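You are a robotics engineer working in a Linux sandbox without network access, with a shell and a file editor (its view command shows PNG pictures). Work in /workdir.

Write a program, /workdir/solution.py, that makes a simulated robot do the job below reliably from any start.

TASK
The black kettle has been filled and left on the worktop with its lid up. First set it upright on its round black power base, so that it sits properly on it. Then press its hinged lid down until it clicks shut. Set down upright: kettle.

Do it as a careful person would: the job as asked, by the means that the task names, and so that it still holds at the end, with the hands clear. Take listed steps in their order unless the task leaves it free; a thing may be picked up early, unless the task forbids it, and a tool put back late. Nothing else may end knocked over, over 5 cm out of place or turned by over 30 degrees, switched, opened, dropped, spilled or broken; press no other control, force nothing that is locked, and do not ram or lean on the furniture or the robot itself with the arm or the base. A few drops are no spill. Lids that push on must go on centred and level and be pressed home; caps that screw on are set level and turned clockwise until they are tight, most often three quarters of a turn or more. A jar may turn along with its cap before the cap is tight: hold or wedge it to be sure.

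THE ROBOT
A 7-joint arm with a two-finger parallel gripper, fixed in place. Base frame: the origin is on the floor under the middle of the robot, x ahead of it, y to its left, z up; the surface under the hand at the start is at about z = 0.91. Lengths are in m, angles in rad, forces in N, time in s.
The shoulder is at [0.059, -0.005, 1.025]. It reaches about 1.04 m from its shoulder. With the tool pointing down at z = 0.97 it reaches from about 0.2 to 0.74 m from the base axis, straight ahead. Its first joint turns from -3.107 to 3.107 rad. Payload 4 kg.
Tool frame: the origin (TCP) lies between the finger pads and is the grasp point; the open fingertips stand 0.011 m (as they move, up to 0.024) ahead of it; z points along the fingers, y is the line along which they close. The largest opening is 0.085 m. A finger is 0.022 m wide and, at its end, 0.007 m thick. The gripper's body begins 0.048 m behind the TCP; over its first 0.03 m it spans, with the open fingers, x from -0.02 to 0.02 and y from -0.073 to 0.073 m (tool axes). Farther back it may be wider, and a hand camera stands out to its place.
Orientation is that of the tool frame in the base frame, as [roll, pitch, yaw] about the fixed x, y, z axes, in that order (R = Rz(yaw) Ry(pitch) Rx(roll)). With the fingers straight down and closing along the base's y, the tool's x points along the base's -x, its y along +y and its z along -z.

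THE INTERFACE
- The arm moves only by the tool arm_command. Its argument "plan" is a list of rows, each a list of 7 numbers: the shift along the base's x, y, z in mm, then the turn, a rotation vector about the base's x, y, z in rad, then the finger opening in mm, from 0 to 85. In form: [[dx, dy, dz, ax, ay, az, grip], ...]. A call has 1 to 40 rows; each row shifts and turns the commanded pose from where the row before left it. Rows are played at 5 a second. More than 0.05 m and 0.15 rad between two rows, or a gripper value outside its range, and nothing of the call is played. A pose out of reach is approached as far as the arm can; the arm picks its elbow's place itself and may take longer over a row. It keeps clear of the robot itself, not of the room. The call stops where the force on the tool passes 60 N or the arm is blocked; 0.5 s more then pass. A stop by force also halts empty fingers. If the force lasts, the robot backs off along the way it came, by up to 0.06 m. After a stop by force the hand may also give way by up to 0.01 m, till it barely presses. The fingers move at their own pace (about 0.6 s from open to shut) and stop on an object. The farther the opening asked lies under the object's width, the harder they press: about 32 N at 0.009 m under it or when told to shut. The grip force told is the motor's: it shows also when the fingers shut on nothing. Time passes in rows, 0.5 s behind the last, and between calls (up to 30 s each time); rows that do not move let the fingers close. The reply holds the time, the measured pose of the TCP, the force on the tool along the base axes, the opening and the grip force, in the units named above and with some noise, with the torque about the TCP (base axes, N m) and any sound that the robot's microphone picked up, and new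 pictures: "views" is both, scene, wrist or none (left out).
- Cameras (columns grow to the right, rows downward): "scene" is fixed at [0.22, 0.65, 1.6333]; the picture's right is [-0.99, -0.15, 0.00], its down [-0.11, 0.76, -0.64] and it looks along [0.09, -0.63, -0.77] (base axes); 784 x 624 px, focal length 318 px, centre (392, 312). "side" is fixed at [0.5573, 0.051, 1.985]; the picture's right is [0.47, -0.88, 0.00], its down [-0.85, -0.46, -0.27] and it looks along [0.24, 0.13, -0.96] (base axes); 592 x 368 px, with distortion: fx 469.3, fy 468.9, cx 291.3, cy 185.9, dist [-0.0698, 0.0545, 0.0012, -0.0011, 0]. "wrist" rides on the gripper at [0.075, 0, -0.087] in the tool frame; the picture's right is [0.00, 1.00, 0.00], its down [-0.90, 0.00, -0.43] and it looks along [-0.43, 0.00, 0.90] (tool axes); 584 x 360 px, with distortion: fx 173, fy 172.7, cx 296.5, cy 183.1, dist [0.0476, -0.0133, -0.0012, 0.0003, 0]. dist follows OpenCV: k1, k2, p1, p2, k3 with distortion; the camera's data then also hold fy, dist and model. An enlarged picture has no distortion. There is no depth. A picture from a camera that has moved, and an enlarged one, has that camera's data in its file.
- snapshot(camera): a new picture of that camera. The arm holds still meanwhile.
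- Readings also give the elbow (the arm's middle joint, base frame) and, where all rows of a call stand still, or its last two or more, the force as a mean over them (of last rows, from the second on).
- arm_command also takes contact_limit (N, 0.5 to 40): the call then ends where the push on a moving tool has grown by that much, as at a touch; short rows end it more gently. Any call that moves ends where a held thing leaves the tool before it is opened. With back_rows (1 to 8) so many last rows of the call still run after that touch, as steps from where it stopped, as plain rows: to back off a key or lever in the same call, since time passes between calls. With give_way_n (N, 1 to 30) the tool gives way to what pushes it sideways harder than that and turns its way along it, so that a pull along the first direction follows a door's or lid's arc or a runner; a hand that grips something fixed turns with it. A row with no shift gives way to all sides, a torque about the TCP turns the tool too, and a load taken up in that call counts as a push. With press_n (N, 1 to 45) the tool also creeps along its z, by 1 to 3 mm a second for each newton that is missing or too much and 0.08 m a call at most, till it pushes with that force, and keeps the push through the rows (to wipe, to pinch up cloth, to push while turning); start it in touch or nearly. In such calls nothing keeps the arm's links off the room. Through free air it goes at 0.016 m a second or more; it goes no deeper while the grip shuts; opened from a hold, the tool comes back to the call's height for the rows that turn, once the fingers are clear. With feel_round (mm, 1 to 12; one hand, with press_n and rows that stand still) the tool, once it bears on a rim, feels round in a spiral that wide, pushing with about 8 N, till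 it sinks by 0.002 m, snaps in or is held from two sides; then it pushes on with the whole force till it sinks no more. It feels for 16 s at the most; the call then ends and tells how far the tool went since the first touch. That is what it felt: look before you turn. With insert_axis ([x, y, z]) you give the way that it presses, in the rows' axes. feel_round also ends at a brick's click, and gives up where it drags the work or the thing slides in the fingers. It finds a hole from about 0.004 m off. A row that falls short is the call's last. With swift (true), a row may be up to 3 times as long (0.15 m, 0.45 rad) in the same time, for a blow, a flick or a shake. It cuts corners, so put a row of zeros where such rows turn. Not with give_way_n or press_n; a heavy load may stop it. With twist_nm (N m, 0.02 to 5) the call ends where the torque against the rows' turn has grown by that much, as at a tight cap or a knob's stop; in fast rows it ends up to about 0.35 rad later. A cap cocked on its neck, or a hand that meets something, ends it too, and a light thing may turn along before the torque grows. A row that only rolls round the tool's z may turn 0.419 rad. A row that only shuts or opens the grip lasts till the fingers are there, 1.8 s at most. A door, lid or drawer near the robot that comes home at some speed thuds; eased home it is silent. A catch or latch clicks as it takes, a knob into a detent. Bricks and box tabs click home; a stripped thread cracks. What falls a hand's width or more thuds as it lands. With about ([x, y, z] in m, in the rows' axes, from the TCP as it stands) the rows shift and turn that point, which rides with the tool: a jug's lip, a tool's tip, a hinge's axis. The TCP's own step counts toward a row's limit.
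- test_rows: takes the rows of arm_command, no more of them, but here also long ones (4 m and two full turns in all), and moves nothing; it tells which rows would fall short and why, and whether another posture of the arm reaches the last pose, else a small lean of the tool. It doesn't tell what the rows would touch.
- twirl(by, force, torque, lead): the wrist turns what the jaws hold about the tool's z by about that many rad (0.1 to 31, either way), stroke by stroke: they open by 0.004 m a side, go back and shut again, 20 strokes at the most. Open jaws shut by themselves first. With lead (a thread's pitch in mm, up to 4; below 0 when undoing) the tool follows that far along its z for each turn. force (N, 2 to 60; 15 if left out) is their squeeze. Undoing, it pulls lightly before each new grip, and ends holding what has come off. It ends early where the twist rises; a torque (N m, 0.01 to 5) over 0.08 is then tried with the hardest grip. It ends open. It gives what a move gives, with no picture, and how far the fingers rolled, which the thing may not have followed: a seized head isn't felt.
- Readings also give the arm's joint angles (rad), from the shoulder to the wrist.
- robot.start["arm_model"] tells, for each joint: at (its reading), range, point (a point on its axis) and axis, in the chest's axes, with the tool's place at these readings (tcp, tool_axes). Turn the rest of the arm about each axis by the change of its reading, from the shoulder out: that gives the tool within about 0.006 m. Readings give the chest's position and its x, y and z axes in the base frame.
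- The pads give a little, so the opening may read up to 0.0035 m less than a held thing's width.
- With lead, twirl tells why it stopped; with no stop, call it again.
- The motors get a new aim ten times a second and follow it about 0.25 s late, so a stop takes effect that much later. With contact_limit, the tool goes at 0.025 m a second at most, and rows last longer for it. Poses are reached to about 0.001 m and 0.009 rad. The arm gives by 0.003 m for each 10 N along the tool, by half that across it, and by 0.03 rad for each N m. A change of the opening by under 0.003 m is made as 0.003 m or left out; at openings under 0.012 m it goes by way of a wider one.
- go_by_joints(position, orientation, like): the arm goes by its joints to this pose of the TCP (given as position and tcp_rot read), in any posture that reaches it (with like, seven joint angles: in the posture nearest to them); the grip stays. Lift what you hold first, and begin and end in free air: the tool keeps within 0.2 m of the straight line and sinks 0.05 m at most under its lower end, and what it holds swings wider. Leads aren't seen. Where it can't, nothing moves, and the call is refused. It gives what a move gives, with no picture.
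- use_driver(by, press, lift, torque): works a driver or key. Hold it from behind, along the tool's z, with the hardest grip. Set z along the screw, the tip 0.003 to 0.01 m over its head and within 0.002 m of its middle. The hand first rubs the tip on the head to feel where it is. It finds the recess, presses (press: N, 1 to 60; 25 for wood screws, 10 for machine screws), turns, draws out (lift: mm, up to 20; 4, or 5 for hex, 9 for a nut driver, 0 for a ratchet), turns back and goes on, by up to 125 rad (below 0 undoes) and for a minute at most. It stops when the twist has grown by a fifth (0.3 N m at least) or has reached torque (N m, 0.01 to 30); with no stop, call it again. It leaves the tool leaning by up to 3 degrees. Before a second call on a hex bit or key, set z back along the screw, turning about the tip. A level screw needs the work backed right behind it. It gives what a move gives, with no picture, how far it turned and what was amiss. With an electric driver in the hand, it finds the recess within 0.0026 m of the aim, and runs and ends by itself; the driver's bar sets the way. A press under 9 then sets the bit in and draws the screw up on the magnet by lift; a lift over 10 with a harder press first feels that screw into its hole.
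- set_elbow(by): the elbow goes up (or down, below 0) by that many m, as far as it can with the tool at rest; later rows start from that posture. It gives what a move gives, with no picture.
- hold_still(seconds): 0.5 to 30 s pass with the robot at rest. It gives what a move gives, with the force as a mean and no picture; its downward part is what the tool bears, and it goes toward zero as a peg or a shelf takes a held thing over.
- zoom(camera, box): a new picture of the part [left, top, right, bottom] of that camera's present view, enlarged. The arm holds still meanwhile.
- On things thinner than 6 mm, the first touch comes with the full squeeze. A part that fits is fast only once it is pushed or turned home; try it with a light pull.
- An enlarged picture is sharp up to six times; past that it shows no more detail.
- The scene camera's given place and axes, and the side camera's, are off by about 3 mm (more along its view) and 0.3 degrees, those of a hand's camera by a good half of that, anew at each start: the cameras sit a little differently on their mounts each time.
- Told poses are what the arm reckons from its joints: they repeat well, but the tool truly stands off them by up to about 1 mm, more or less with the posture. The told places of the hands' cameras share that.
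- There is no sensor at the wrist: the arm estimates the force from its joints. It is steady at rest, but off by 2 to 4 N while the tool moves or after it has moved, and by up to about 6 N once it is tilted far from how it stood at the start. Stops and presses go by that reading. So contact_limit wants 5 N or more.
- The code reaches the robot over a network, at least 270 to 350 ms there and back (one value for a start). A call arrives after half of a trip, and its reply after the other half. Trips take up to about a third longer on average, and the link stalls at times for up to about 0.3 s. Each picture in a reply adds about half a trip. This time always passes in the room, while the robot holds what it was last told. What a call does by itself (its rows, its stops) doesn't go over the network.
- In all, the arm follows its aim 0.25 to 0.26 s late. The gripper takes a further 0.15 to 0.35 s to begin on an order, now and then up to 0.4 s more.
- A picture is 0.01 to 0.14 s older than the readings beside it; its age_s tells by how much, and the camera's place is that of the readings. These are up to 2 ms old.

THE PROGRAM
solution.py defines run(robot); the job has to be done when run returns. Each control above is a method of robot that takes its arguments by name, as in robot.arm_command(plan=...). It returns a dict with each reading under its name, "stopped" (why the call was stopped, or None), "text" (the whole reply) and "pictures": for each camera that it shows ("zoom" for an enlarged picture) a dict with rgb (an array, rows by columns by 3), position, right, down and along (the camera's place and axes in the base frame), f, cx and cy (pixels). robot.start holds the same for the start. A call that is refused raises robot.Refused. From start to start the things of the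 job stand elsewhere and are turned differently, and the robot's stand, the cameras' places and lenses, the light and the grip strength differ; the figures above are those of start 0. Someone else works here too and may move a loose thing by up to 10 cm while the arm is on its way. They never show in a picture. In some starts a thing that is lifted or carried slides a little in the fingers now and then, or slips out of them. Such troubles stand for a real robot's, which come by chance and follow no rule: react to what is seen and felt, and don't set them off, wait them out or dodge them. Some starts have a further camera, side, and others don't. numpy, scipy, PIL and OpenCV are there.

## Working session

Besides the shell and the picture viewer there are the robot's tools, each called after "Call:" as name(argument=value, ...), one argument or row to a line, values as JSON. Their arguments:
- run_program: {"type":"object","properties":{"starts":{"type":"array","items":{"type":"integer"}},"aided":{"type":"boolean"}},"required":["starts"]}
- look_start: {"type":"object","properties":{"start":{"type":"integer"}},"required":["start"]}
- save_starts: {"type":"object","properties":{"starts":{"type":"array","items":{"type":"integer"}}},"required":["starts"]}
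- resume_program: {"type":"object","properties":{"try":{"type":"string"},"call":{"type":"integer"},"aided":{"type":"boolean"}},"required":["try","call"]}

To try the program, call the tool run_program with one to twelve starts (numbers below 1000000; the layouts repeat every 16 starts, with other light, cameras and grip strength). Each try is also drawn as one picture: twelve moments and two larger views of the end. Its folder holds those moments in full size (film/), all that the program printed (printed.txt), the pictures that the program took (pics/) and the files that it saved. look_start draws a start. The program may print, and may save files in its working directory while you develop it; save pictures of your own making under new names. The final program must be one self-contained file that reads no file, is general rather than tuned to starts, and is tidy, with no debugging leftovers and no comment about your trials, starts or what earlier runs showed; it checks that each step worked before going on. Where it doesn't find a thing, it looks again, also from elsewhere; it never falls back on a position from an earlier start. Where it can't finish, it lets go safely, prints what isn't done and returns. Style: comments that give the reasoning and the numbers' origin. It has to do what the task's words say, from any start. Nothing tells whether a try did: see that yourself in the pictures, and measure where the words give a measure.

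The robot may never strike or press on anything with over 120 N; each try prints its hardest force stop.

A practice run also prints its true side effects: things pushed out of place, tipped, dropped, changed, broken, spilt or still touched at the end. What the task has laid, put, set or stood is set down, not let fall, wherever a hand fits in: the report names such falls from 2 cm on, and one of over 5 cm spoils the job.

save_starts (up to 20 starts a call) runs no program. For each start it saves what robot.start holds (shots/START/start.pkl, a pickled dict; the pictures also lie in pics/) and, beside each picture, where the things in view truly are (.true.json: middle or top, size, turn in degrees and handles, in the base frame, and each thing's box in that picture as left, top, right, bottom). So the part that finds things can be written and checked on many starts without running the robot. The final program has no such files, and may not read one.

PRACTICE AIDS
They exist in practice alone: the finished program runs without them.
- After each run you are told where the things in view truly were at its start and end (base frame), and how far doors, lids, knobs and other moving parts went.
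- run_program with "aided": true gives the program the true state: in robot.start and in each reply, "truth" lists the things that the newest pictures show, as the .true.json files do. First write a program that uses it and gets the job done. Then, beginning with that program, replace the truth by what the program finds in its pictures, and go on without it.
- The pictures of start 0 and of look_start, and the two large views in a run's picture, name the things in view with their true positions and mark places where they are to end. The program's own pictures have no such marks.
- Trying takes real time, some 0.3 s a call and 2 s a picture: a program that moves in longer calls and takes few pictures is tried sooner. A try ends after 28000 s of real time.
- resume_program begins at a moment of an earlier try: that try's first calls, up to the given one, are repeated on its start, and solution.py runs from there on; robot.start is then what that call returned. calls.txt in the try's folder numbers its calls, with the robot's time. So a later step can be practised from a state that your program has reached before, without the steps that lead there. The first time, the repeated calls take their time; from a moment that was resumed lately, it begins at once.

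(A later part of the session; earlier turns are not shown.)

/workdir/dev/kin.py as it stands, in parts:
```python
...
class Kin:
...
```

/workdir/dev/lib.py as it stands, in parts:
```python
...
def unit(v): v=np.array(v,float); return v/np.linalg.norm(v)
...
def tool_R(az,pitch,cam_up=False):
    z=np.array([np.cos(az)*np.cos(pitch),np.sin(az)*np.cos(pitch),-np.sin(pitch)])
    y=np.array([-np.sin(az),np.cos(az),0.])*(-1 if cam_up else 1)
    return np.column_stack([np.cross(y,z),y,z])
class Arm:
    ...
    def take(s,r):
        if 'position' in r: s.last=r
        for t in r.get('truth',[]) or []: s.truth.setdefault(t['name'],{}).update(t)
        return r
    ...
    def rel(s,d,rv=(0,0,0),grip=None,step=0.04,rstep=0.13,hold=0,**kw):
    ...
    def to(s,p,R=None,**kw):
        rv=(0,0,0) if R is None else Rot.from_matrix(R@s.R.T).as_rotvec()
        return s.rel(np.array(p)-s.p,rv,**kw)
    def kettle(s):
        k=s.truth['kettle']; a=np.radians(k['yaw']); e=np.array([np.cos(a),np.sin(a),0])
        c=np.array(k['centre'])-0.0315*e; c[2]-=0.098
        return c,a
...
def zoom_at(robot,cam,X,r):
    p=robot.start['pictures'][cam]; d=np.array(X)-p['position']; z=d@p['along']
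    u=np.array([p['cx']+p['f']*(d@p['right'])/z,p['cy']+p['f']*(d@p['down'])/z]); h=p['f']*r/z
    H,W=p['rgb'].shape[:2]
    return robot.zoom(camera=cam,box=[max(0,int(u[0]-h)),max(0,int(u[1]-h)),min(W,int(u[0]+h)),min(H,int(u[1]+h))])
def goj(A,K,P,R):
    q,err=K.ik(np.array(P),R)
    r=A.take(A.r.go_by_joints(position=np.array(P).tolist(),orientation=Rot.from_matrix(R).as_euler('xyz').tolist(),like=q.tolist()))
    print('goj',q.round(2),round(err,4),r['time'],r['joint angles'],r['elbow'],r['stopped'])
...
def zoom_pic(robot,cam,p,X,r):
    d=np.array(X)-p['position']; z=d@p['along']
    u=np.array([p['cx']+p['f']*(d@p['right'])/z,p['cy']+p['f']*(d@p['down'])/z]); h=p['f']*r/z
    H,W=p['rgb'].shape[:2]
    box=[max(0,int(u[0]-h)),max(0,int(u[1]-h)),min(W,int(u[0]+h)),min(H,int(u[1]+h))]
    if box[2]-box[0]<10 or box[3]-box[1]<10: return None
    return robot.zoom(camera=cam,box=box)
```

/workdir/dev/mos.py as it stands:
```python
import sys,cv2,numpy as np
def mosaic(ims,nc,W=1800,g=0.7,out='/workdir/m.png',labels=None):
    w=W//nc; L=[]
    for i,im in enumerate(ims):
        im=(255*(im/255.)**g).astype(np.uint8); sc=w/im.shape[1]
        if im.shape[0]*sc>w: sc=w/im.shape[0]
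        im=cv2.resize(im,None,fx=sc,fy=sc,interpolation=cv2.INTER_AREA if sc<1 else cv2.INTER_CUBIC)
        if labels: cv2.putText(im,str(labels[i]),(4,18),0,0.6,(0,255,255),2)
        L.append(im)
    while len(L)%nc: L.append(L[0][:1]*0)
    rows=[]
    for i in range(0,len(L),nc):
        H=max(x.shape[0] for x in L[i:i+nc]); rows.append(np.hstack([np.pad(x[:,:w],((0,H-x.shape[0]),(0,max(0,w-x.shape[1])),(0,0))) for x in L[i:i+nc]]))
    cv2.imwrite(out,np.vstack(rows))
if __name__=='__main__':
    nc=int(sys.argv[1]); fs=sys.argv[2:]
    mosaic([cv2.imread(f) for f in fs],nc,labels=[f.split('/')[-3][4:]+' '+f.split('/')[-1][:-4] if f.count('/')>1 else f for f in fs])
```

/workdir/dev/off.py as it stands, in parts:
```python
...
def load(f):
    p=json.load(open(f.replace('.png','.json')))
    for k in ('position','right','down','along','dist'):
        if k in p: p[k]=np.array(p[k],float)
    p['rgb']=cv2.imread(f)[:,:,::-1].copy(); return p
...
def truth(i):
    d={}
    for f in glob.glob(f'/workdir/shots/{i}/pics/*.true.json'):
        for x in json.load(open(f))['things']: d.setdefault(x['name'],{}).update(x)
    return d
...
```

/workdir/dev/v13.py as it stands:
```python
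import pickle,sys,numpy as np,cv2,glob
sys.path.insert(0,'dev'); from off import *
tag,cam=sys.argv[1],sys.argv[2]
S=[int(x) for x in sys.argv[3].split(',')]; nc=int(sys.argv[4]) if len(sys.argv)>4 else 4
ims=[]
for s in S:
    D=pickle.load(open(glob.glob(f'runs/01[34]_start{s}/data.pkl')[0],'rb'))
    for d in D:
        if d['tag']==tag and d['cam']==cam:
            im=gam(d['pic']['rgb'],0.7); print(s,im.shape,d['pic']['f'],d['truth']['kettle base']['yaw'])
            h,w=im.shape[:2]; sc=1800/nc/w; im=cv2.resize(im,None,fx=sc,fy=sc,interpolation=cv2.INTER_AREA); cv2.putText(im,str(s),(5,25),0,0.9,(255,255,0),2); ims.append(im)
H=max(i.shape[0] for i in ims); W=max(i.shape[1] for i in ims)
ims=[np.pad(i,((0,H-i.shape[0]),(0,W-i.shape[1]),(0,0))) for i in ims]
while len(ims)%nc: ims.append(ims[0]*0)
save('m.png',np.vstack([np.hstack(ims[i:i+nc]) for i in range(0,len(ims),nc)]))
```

View /workdir/m.png

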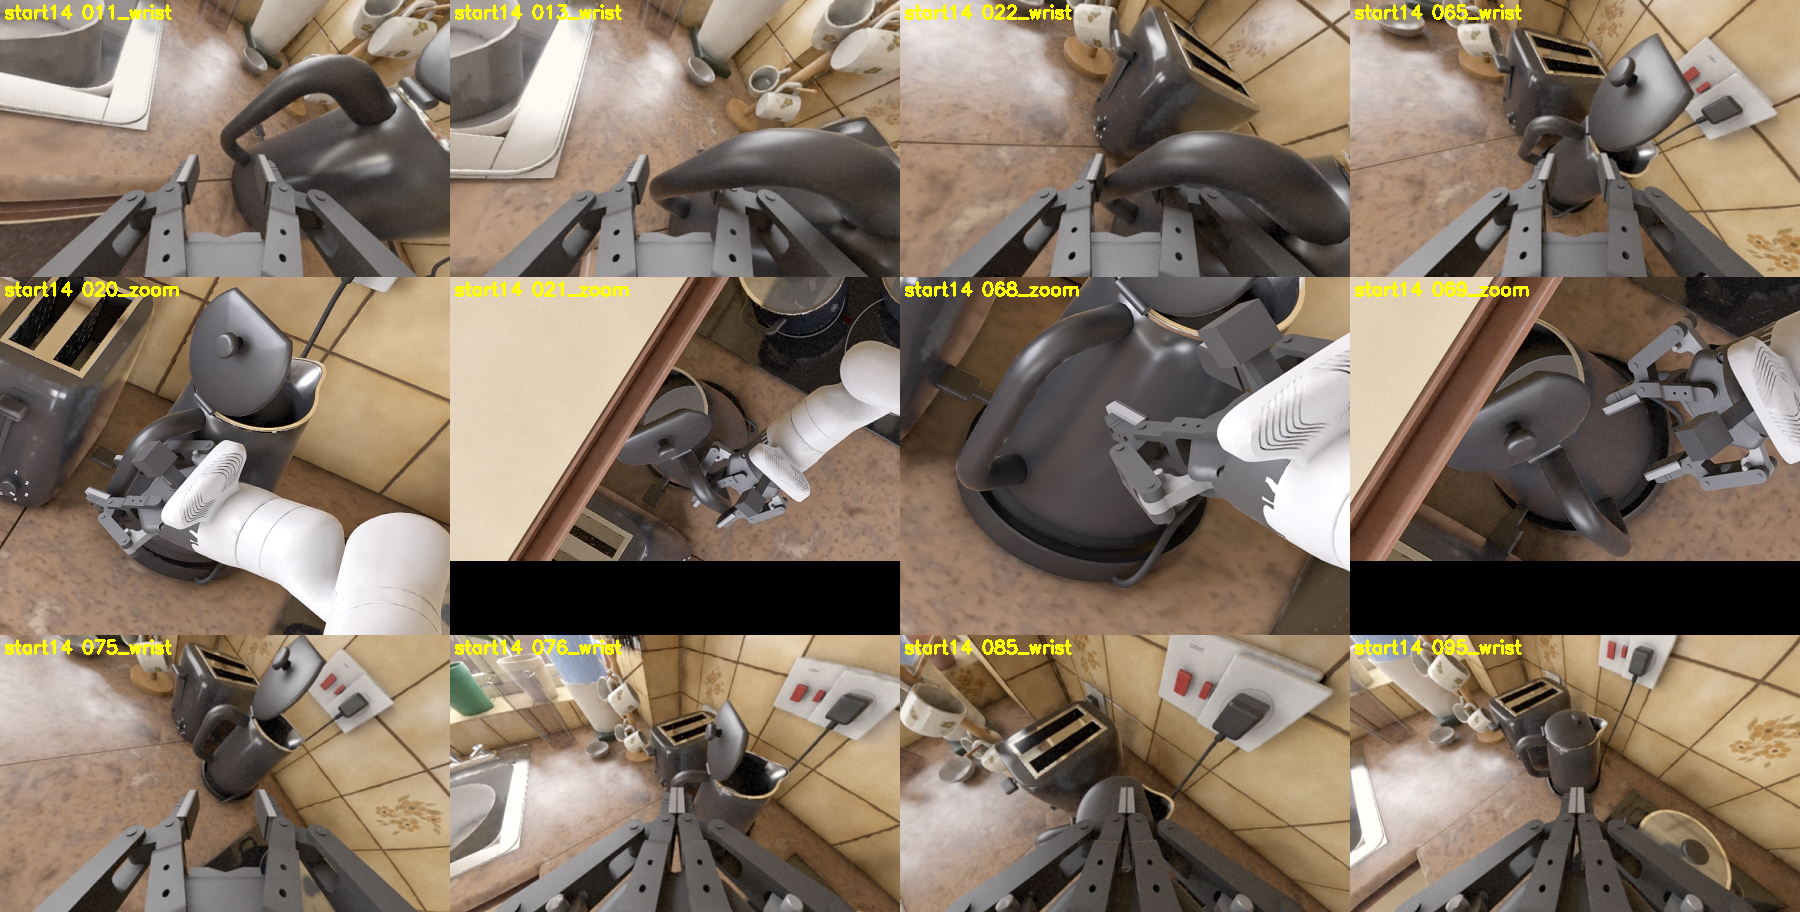

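```bash
cd /workdir; cat > dev/e8.py <<'E'
D=np.radians
def run(robot):
    A=Arm(robot); K=Kin(robot.start['arm_model']); Z=np.array([0,0,1.])
    c,a=A.kettle(); b=np.array(A.truth['kettle base']['top']); b0=b.copy()
    A.rel(-0.07*unit(A.p*[1,1,0])+0.14*Z)
    az=np.arctan2(b[1],b[0]); d=np.array([np.cos(az),np.sin(az),0])
    goj(A,K,0.54*d+1.30*Z,tool_R(az,D(30),True))
    A.to(b-0.2*d+0.3*Z,tool_R(az,D(30),True))
    def shot(tag,wrist=False):
        for cam in('scene','side'): A.take(zoom_at(robot,cam,b0+0.03*Z,0.16))
        B=A.truth['kettle base']; print(tag,np.array(B['top'])-b0,B['yaw'],B.get('tilt'),A.last['force'],A.last['finger_gap'],A.last['grip_force'])
    shot('start')
    ex=D(A.truth['kettle base']['yaw']+87); e=np.array([np.cos(ex),np.sin(ex),0]); right=np.cross(Z,e)
    R=tool_R(az-D(15),D(50),True); low=0.024*R[:,2]-0.011*R[:,0]
    g=b+0.02*e+0.02*right+0.004*Z
    A.to(g+0.1*Z-0.05*d-low,R,grip=70); A.to(g-low,R,step=0.01,hold=2,views='wrist'); shot('down')
    A.rel([0,0,0],grip=0,hold=5,views='wrist'); shot('pinched')
    A.rel([0,0,0.012],step=0.004)
    for i in range(3):
        A.rel(0.03*right+0.008*e,step=0.005,hold=2); shot('aside')
    A.rel([0,0,-0.024],step=0.005,hold=2); shot('low')
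    A.rel([0,0,0],grip=30,hold=4); A.rel(-0.06*R[:,2],step=0.01); 
    A.to(b-0.15*d+0.17*Z,tool_R(az,D(30),True),hold=5,views='wrist'); shot('free')
    A.take(zoom_pic(robot,'wrist',A.last['pictures']['wrist'],b,0.15) if 0 else robot.zoom(camera='wrist',box=[170,90,420,240]))
E
cat dev/lib.py dev/kin.py dev/e8.py > solution.py
```

```text
(no output)
```

Call:
run_program(
  starts=[14,13],
  aided=true,
)

```text
start 14: the program ran to its end; ended at 50 s after 31 calls; force stops 0; side effects: none; picture: runs/016_start14/film.png
truly, at the start (base frame, m): kettle middle [0.71, 0.178, 1.008], turned 108.0 degrees; kettle base top [0.823, -0.149, 0.927], turned 58.0 degrees; kettle lid middle [0.703, 0.199, 1.166], turned to 81.9 degrees (shut 0.0, open 82.0); hob power key middle [0.332, -0.098, 0.916], slid to -0.0 (shut 0.0, open 0.002); hob minus key middle [0.303, -0.127, 0.916], slid to -0.0 (shut 0.0, open 0.002); hob plus key middle [0.275, -0.155, 0.916], slid to -0.0 (shut 0.0, open 0.002); dryer water tank middle [0.636, 0.06, 0.762], slid to 0.0 (shut 0.0, open 0.26); pan lid middle [0.403, -0.304, 1.021], turned -135.0 degrees; kettle switch middle [0.794, 0.231, 0.932], turned to -0.0 degrees (shut 0.0, open 14.0); dryer dial middle [0.336, -0.079, 0.762], turned to 0.0 degrees (shut 0.0, open 300.0); hob one zone key middle [0.233, -0.197, 0.916], slid to -0.0 (shut 0.0, open 0.002); kettle cord middle [0.827, -0.192, 1.03]; saucepan middle [0.387, -0.357, 0.967], turned -107.0 degrees; toaster browning dial middle [0.892, 0.048, 0.948], turned to 100.0 degrees (shut 0.0, open 250.0); kettle base middle [0.823, -0.149, 0.921], turned 58.0 degrees; pan lid middle [0.608, -0.361, 1.031], turned -135.0 degrees
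truly, at the end (base frame, m): kettle middle [0.71, 0.178, 1.008], turned 108.0 degrees; kettle base top [0.768, -0.184, 0.927], turned 89.0 degrees; kettle lid middle [0.703, 0.199, 1.166], turned to 81.9 degrees (shut 0.0, open 82.0); kettle cord middle [0.797, -0.232, 1.033]; kettle base middle [0.768, -0.184, 0.921], turned 89.0 degrees; pan lid middle [0.608, -0.361, 1.031], turned -135.0 degrees; stew pan middle [0.608, -0.361, 0.964], turned -135.0 degrees; toaster browning dial middle [0.892, 0.048, 0.948], turned to 100.0 degrees (shut 0.0, open 250.0); kettle plug middle [0.945, -0.289, 1.2], turned -135.0 degrees; toaster lever middle [0.98, 0.003, 1.037], slid to -0.0 (shut 0.0, open 0.076); pan lid middle [0.403, -0.304, 1.021], turned -135.0 degrees; kettle socket switch middle [0.988, -0.258, 1.2], turned to 16.0 degrees (shut 0.0, open 16.0); toaster middle [1.002, -0.019, 1.005], turned -135.0 degrees; cooker isolator switch middle [1.012, -0.234, 1.195], turned to 16.0 degrees (shut 0.0, open 16.0); toaster cancel button middle [0.937, 0.088, 0.948], slid to -0.0 (shut 0.0, open 0.002); saucepan middle [0.387, -0.357, 0.967], turned -107.0 degrees
truly, parts that move: kettle lid turns from 0 (shut) to 82 (open) degrees: 81.9 at the start, 81.9 to 81.9 on the way, 81.9 at the end; hob power key slides from 0 (shut) to 2 (open) mm: -0 at the start, -0 to -0 on the way, -0 at the end; hob minus key slides from 0 (shut) to 2 (open) mm: -0 at the start, -0 to -0 on the way, -0 at the end; hob plus key slides from 0 (shut) to 2 (open) mm: -0 at the start, -0 to -0 on the way, -0 at the end; dryer water tank slides from 0 (shut) to 260 (open) mm: 0 at the start, 0 to 0 on the way, 0 at the end; kettle switch turns from 0 (shut) to 14 (open) degrees: -0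 at the start, -0 to -0 on the way, -0 at the end; dryer dial turns from 0 (shut) to 300 (open) degrees: 0 at the start, 0 to 0 on the way, 0 at the end; hob one zone key slides from 0 (shut) to 2 (open) mm: -0 at the start, -0 to -0 on the way, -0 at the end
goj [-0.23 -0.24  0.01  1.74 -0.08  0.59  0.1 ] 0.0 10.8 [-0.246, -0.239, -0.014, 1.738, -0.08, 0.602, 0.091] [-0.038, 0.0189, 1.4341] None
start [0. 0. 0.] 58.0 0 [0.1, -1.3, 1.1] 0.0853 0.0
down [0. 0. 0.] 58.0 0 [1.5, -0.3, 0.1] 0.0705 0.1
pinched [-0.001 -0.001  0.   ] 60.0 0 [1.3, 0.3, 0.7] 0.0 25.5
aside [-0.013 -0.017  0.002] 74.0 1 [0.9, 0.3, -1.1] 0.0 25.2
aside [-0.033 -0.025  0.001] 81.0 1 [1.6, -0.7, 0.0] 0.0 25.0
aside [-0.054 -0.034  0.003] 88.0 2 [6.6, -1.5, 1.3] 0.0 23.7
low [-0.055 -0.034  0.   ] 88.0 0 [13.0, -5.6, 11.4] 0.0 23.8
free [-0.055 -0.035  0.   ] 89.0 0 [0.5, -1.0, -0.8] 0.0299 0.0

start 13: the program ran to its end; ended at 53 s after 31 calls; force stops 0; side effects: none; picture: runs/016_start13/film.png
truly, at the start (base frame, m): kettle middle [0.68, 0.1, 1.008], turned 157.0 degrees; kettle base top [0.887, -0.221, 0.927], turned 52.0 degrees; kettle lid middle [0.659, 0.108, 1.166], turned to 81.9 degrees (shut 0.0, open 82.0); hob power key middle [0.367, -0.063, 0.916], slid to -0.0 (shut 0.0, open 0.002); hob minus key middle [0.339, -0.091, 0.916], slid to -0.0 (shut 0.0, open 0.002); hob plus key middle [0.31, -0.12, 0.916], slid to -0.0 (shut 0.0, open 0.002); hob one zone key middle [0.268, -0.162, 0.916], slid to -0.0 (shut 0.0, open 0.002); pan lid middle [0.438, -0.269, 1.021], turned -135.0 degrees; hob two zone key middle [0.24, -0.19, 0.916], slid to -0.0 (shut 0.0, open 0.002); hob three zone key middle [0.211, -0.218, 0.916], slid to -0.0 (shut 0.0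, open 0.002); saucepan middle [0.422, -0.322, 0.967], turned -107.0 degrees; dryer dial middle [0.371, -0.043, 0.762], turned to 0.0 degrees (shut 0.0, open 300.0); hob four zone key middle [0.183, -0.247, 0.916], slid to -0.0 (shut 0.0, open 0.002); kettle switch middle [0.695, 0.198, 0.932], turned to -0.0 degrees (shut 0.0, open 14.0); pan lid middle [0.643, -0.325, 1.031], turned -135.0 degrees
truly, at the end (base frame, m): kettle middle [0.68, 0.1, 1.008], turned 157.0 degrees; kettle base top [0.853, -0.224, 0.93], turned 93.0 degrees; kettle lid middle [0.659, 0.108, 1.166], turned to 81.9 degrees (shut 0.0, open 82.0); kettle cord middle [0.84, -0.246, 1.029]; pan lid middle [0.611, -0.333, 1.031], turned -128.0 degrees; kettle base middle [0.852, -0.224, 0.925], turned 93.0 degrees; stew pan middle [0.615, -0.333, 0.964], turned -129.0 degrees; kettle plug middle [0.981, -0.254, 1.2], turned -134.0 degrees; cooker isolator switch middle [1.047, -0.198, 1.195], turned to 16.0 degrees (shut 0.0, open 16.0); pan lid middle [0.438, -0.269, 1.021], turned -135.0 degrees; saucepan middle [0.422, -0.322, 0.967], turned -107.0 degrees; toaster lever middle [1.016, 0.038, 1.037], slid to -0.0 (shut 0.0, open 0.076); toaster browning dial middle [0.927, 0.084, 0.948], turned to 100.0 degrees (shut 0.0, open 250.0); toaster middle [1.037, 0.016, 1.005], turned -135.0 degrees; kettle switch middle [0.695, 0.198, 0.932], turned to -0.0 degrees (shut 0.0, open 14.0); dryer water tank middle [0.671, 0.095, 0.762], slid to 0.0 (shut 0.0, open 0.26)
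truly, parts that move: kettle lid turns from 0 (shut) to 82 (open) degrees: 81.9 at the start, 81.9 to 81.9 on the way, 81.9 at the end; hob power key slides from 0 (shut) to 2 (open) mm: -0 at the start, -0 to -0 on the way, -0 at the end; hob minus key slides from 0 (shut) to 2 (open) mm: -0 at the start, -0 to -0 on the way, -0 at the end; hob plus key slides from 0 (shut) to 2 (open) mm: -0 at the start, -0 to -0 on the way, -0 at the end; hob one zone key slides from 0 (shut) to 2 (open) mm: -0 at the start, -0 to -0 on the way, -0 at the end; hob two zone key slides from 0 (shut) to 2 (open) mm: -0 at the start, -0 to -0 on the way, -0 at the end; hob three zone key slides from 0 (shut) to 2 (open) mm: -0 at the start, -0 to -0 on the way, -0 at the end; dryer dial turns from 0 (shut) to 300 (open) degrees: 0 at the start, 0 to 0 on the way, 0 at the end
goj [-0.31 -0.24  0.01  1.74 -0.11  0.59  0.13] 0.0 11.2 [-0.316, -0.239, 0.003, 1.744, -0.12, 0.592, 0.14] [-0.0357, 0.026, 1.434] None
start [0. 0. 0.] 52.0 0 [-2.7, 3.8, -1.1] 0.0852 0.1
down [0. 0. 0.] 52.0 0 [-3.4, 3.5, -0.7] 0.0703 0.2
pinched [0. 0. 0.] 52.0 0 [-3.9, 3.4, 0.0] 0.0012 31.3
aside [0. 0. 0.] 52.0 0 [1.0, 3.8, -1.9] 0.0012 31.2
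aside [-0.007 -0.008  0.   ] 60.0 0 [11.0, 5.0, 10.2] 0.0017 32.0
aside [-0.01  -0.012  0.   ] 65.0 0 [25.0, 5.5, 15.8] 0.0007 31.5
low [-0.01  -0.012  0.   ] 65.0 0 [25.4, 6.3, 24.4] 0.0005 31.4
free [-0.034 -0.003  0.003] 93.0 2 [-1.5, 2.9, -0.9] 0.03 0.0
```

```bash
cd /workdir; ls runs/016_start14/pics/*.png | xargs -n1 basename | tr '\n' ' '; f(){ ls runs/016_start$1/pics/*zoom.png; }; python3 dev/mos.py 6 $(f 14 | sed -n '3p;5p;7p;11p;15p;17p') $(f 14 | sed -n '4p;6p;8p;12p;16p') runs/016_start14/pics/$(ls runs/016_start14/pics | grep wrist.png | sed -n 3p) $(f 13 | sed -n '3p;5p;7p;11p;15p;17p') $(f 13 | sed -n '4p;6p;8p;12p;16p') runs/016_start13/pics/$(ls runs/016_start13/pics | grep wrist.png | sed -n 3p)
```

```text
000_scene.png 000_side.png 000_wrist.png 005_zoom.png 006_zoom.png 008_wrist.png 010_zoom.png 011_zoom.png 012_wrist.png 013_zoom.png 014_zoom.png 018_zoom.png 019_zoom.png 022_zoom.png 023_zoom.png 026_zoom.png 027_zoom.png 029_zoom.png 030_zoom.png 034_wrist.png 035_zoom.png 037_zoom.png 038_zoom.png 
```

View /workdir/m.png

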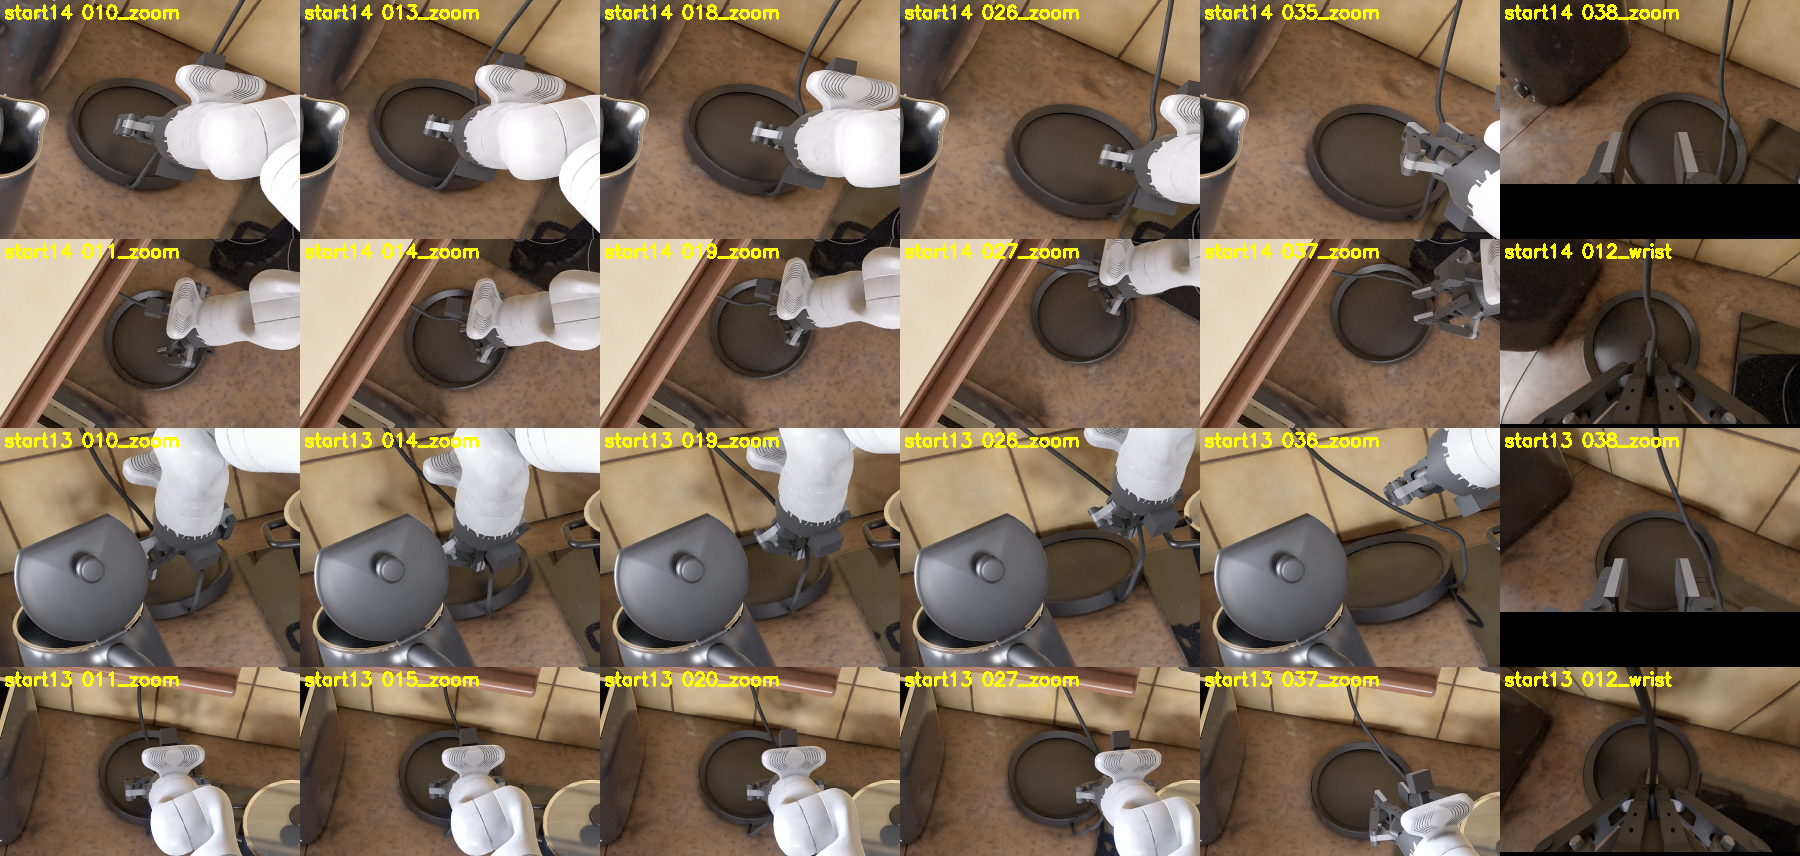

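```bash
cd /workdir; python3 - <<'E'
import pickle
s=pickle.load(open('shots/0/start.pkl','rb')); print([k for k in s]); print(s.get('text','')[:600]); print({k:v for k,v in s['pictures']['wrist'].items() if k!='rgb'}); print(s['arm_model'])
D=pickle.load(open('runs/014_start3/data.pkl','rb')); print([(d['tag'],d['cam']) for d in D]); print({k:v for k,v in D[5]['pic'].items() if k!='rgb'}); print(D[-1]['truth']['kettle'],D[-1]['truth']['kettle lid'],D[-1]['truth']['kettle base'])
E
python3 dev/v13.py 'up k' scene 0,1,2,3,6,9,10,15 4 >/dev/null; cp m.png m1.png; python3 dev/v13.py 'survey k' wrist 0,3,6,8,10,15,14,12 4 > /dev/null;python3 -c "
import cv2,numpy as np
a=cv2.imread('m1.png');b=cv2.imread('m.png');w=min(a.shape[1],b.shape[1]);cv2.imwrite('m.png',np.vstack([a[:,:w],b[:,:w]]))"
```

```text
['stopped', 'text', 'time', 'position', 'tcp_rot', 'force', 'ft_torque', 'finger_gap', 'grip_force', 'joint angles', 'elbow', 'chest position', 'chest axes', 'pictures', 'arm_model']
time: 0.0
position: [0.4892, 0.087, 1.1288]
tcp_rot: [-3.141, 0.0, 3.142]
force: [0.0, 0.0, 0.0]
ft_torque: [0.0, 0.0, 0.0]
finger_gap: 0.0851
grip_force: 0.1
joint angles: [-0.192, 0.356, -0.609, 1.22, 0.202, 1.625, 2.766]
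elbow: [0.2, -0.0341, 1.4202]
chest position: [0.0002, -0.0001, 1.0249]
chest axes: [[1.0, 0.0, 0.0], [0.0, 1.0, 0.0], [0.0, 0.0, 1.0]]
{'position': array([0.414 , 0.0872, 1.2167]), 'right': array([-2.0e-04,  1.0e+00, -2.1e-03]), 'down': array([0.9033, 0.001 , 0.429 ]), 'along': array([ 0.429 , -0.0018, -0.9033]), 'f': 173.0, 'cx': 296.5, 'cy': 183.1, 'fy': 172.7, 'dist': array([ 0.0476, -0.0133, -0.0012,  0.0003,  0.    ]), 'model': 'radial', 'age_s': 0.032}
{'at': [-0.19234, 0.35675, -0.60825, 1.21946, 0.20193, 1.62473, 2.76704], 'range': [[-3.05433, 3.05433], [-2.19911, 2.19911], [-3.05433, 3.05433], [0.03491, 2.53073], [-3.05433, 3.05433], [-2.04204, 2.04204], [-3.05433, 3.05433]], 'point': [[0.06, 0.0, -0.1284], [0.059, -0.0053, 0.0], [0.1299, -0.0256, 0.1971], [0.1996, -0.0338, 0.3955], [0.391, 0.0481, 0.4079], [0.4893, 0.087, 0.4136], [0.4892, 0.0871, 0.2461]], 'axis': [[0.0, 0.0, 1.0], [0.1912, 0.9816, 0.0], [-0.3428, 0.0668, -0.937], [-0.3687, 0.9079, 0.1996], [-0.9292, -0.3656, -0.0534], [-0.3661, 0.9306, -0.0007], [0.0003, 0.0009, 1.0]], 'slides': [False, False, False, False, False, False, False], 'tcp': [0.4892, 0.0869, 0.1041], 'tool_axes': [[-1.0, -0.0002, 0.0003], [-0.0002, 1.0, -0.0009], [-0.0003, -0.0009, -1.0]]}
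[('start', 'scene'), ('start', 'wrist'), ('start', 'side'), ('up', 'scene'), ('up k', 'scene'), ('up b', 'scene'), ('up', 'side'), ('up k', 'side'), ('up b', 'side'), ('survey', 'wrist'), ('survey k', 'wrist'), ('survey b', 'wrist'), ('near', 'wrist'), ('near b', 'wrist')]
{'position': array([0.22  , 0.65  , 1.7933]), 'right': array([-0.6737, -0.739 ,  0.    ]), 'down': array([-0.3739,  0.3408, -0.8626]), 'along': array([ 0.6375, -0.5811, -0.5059]), 'f': 2595.4, 'cx': 92.3, 'cy': -270.9, 'age_s': 0.064}
{'name': 'kettle', 'centre': [0.744, 0.271, 1.008], 'size': [0.219, 0.156, 0.196], 'yaw': 166.0, 'tilt': 0, 'foot_top_z': [0.91, 1.106], 'handles': [[0.653, 0.294, 1.023]]} {'name': 'kettle lid', 'centre': [0.723, 0.276, 1.166], 'handles': [[0.702, 0.282, 1.186]], 'moves': 'turns', 'axis': [-0.25, -0.97, 0.0], 'pivot': [0.715, 0.279, 1.109], 'now': 81.9, 'shut_open': [0.0, 82.0]} {'name': 'kettle base', 'top': [0.805, -0.08, 0.927], 'size': [0.179, 0.179, 0.023], 'yaw': -67.0, 'centre': [0.805, -0.08, 0.921], 'tilt': 0, 'foot_top_z': [0.91, 0.933]}
```

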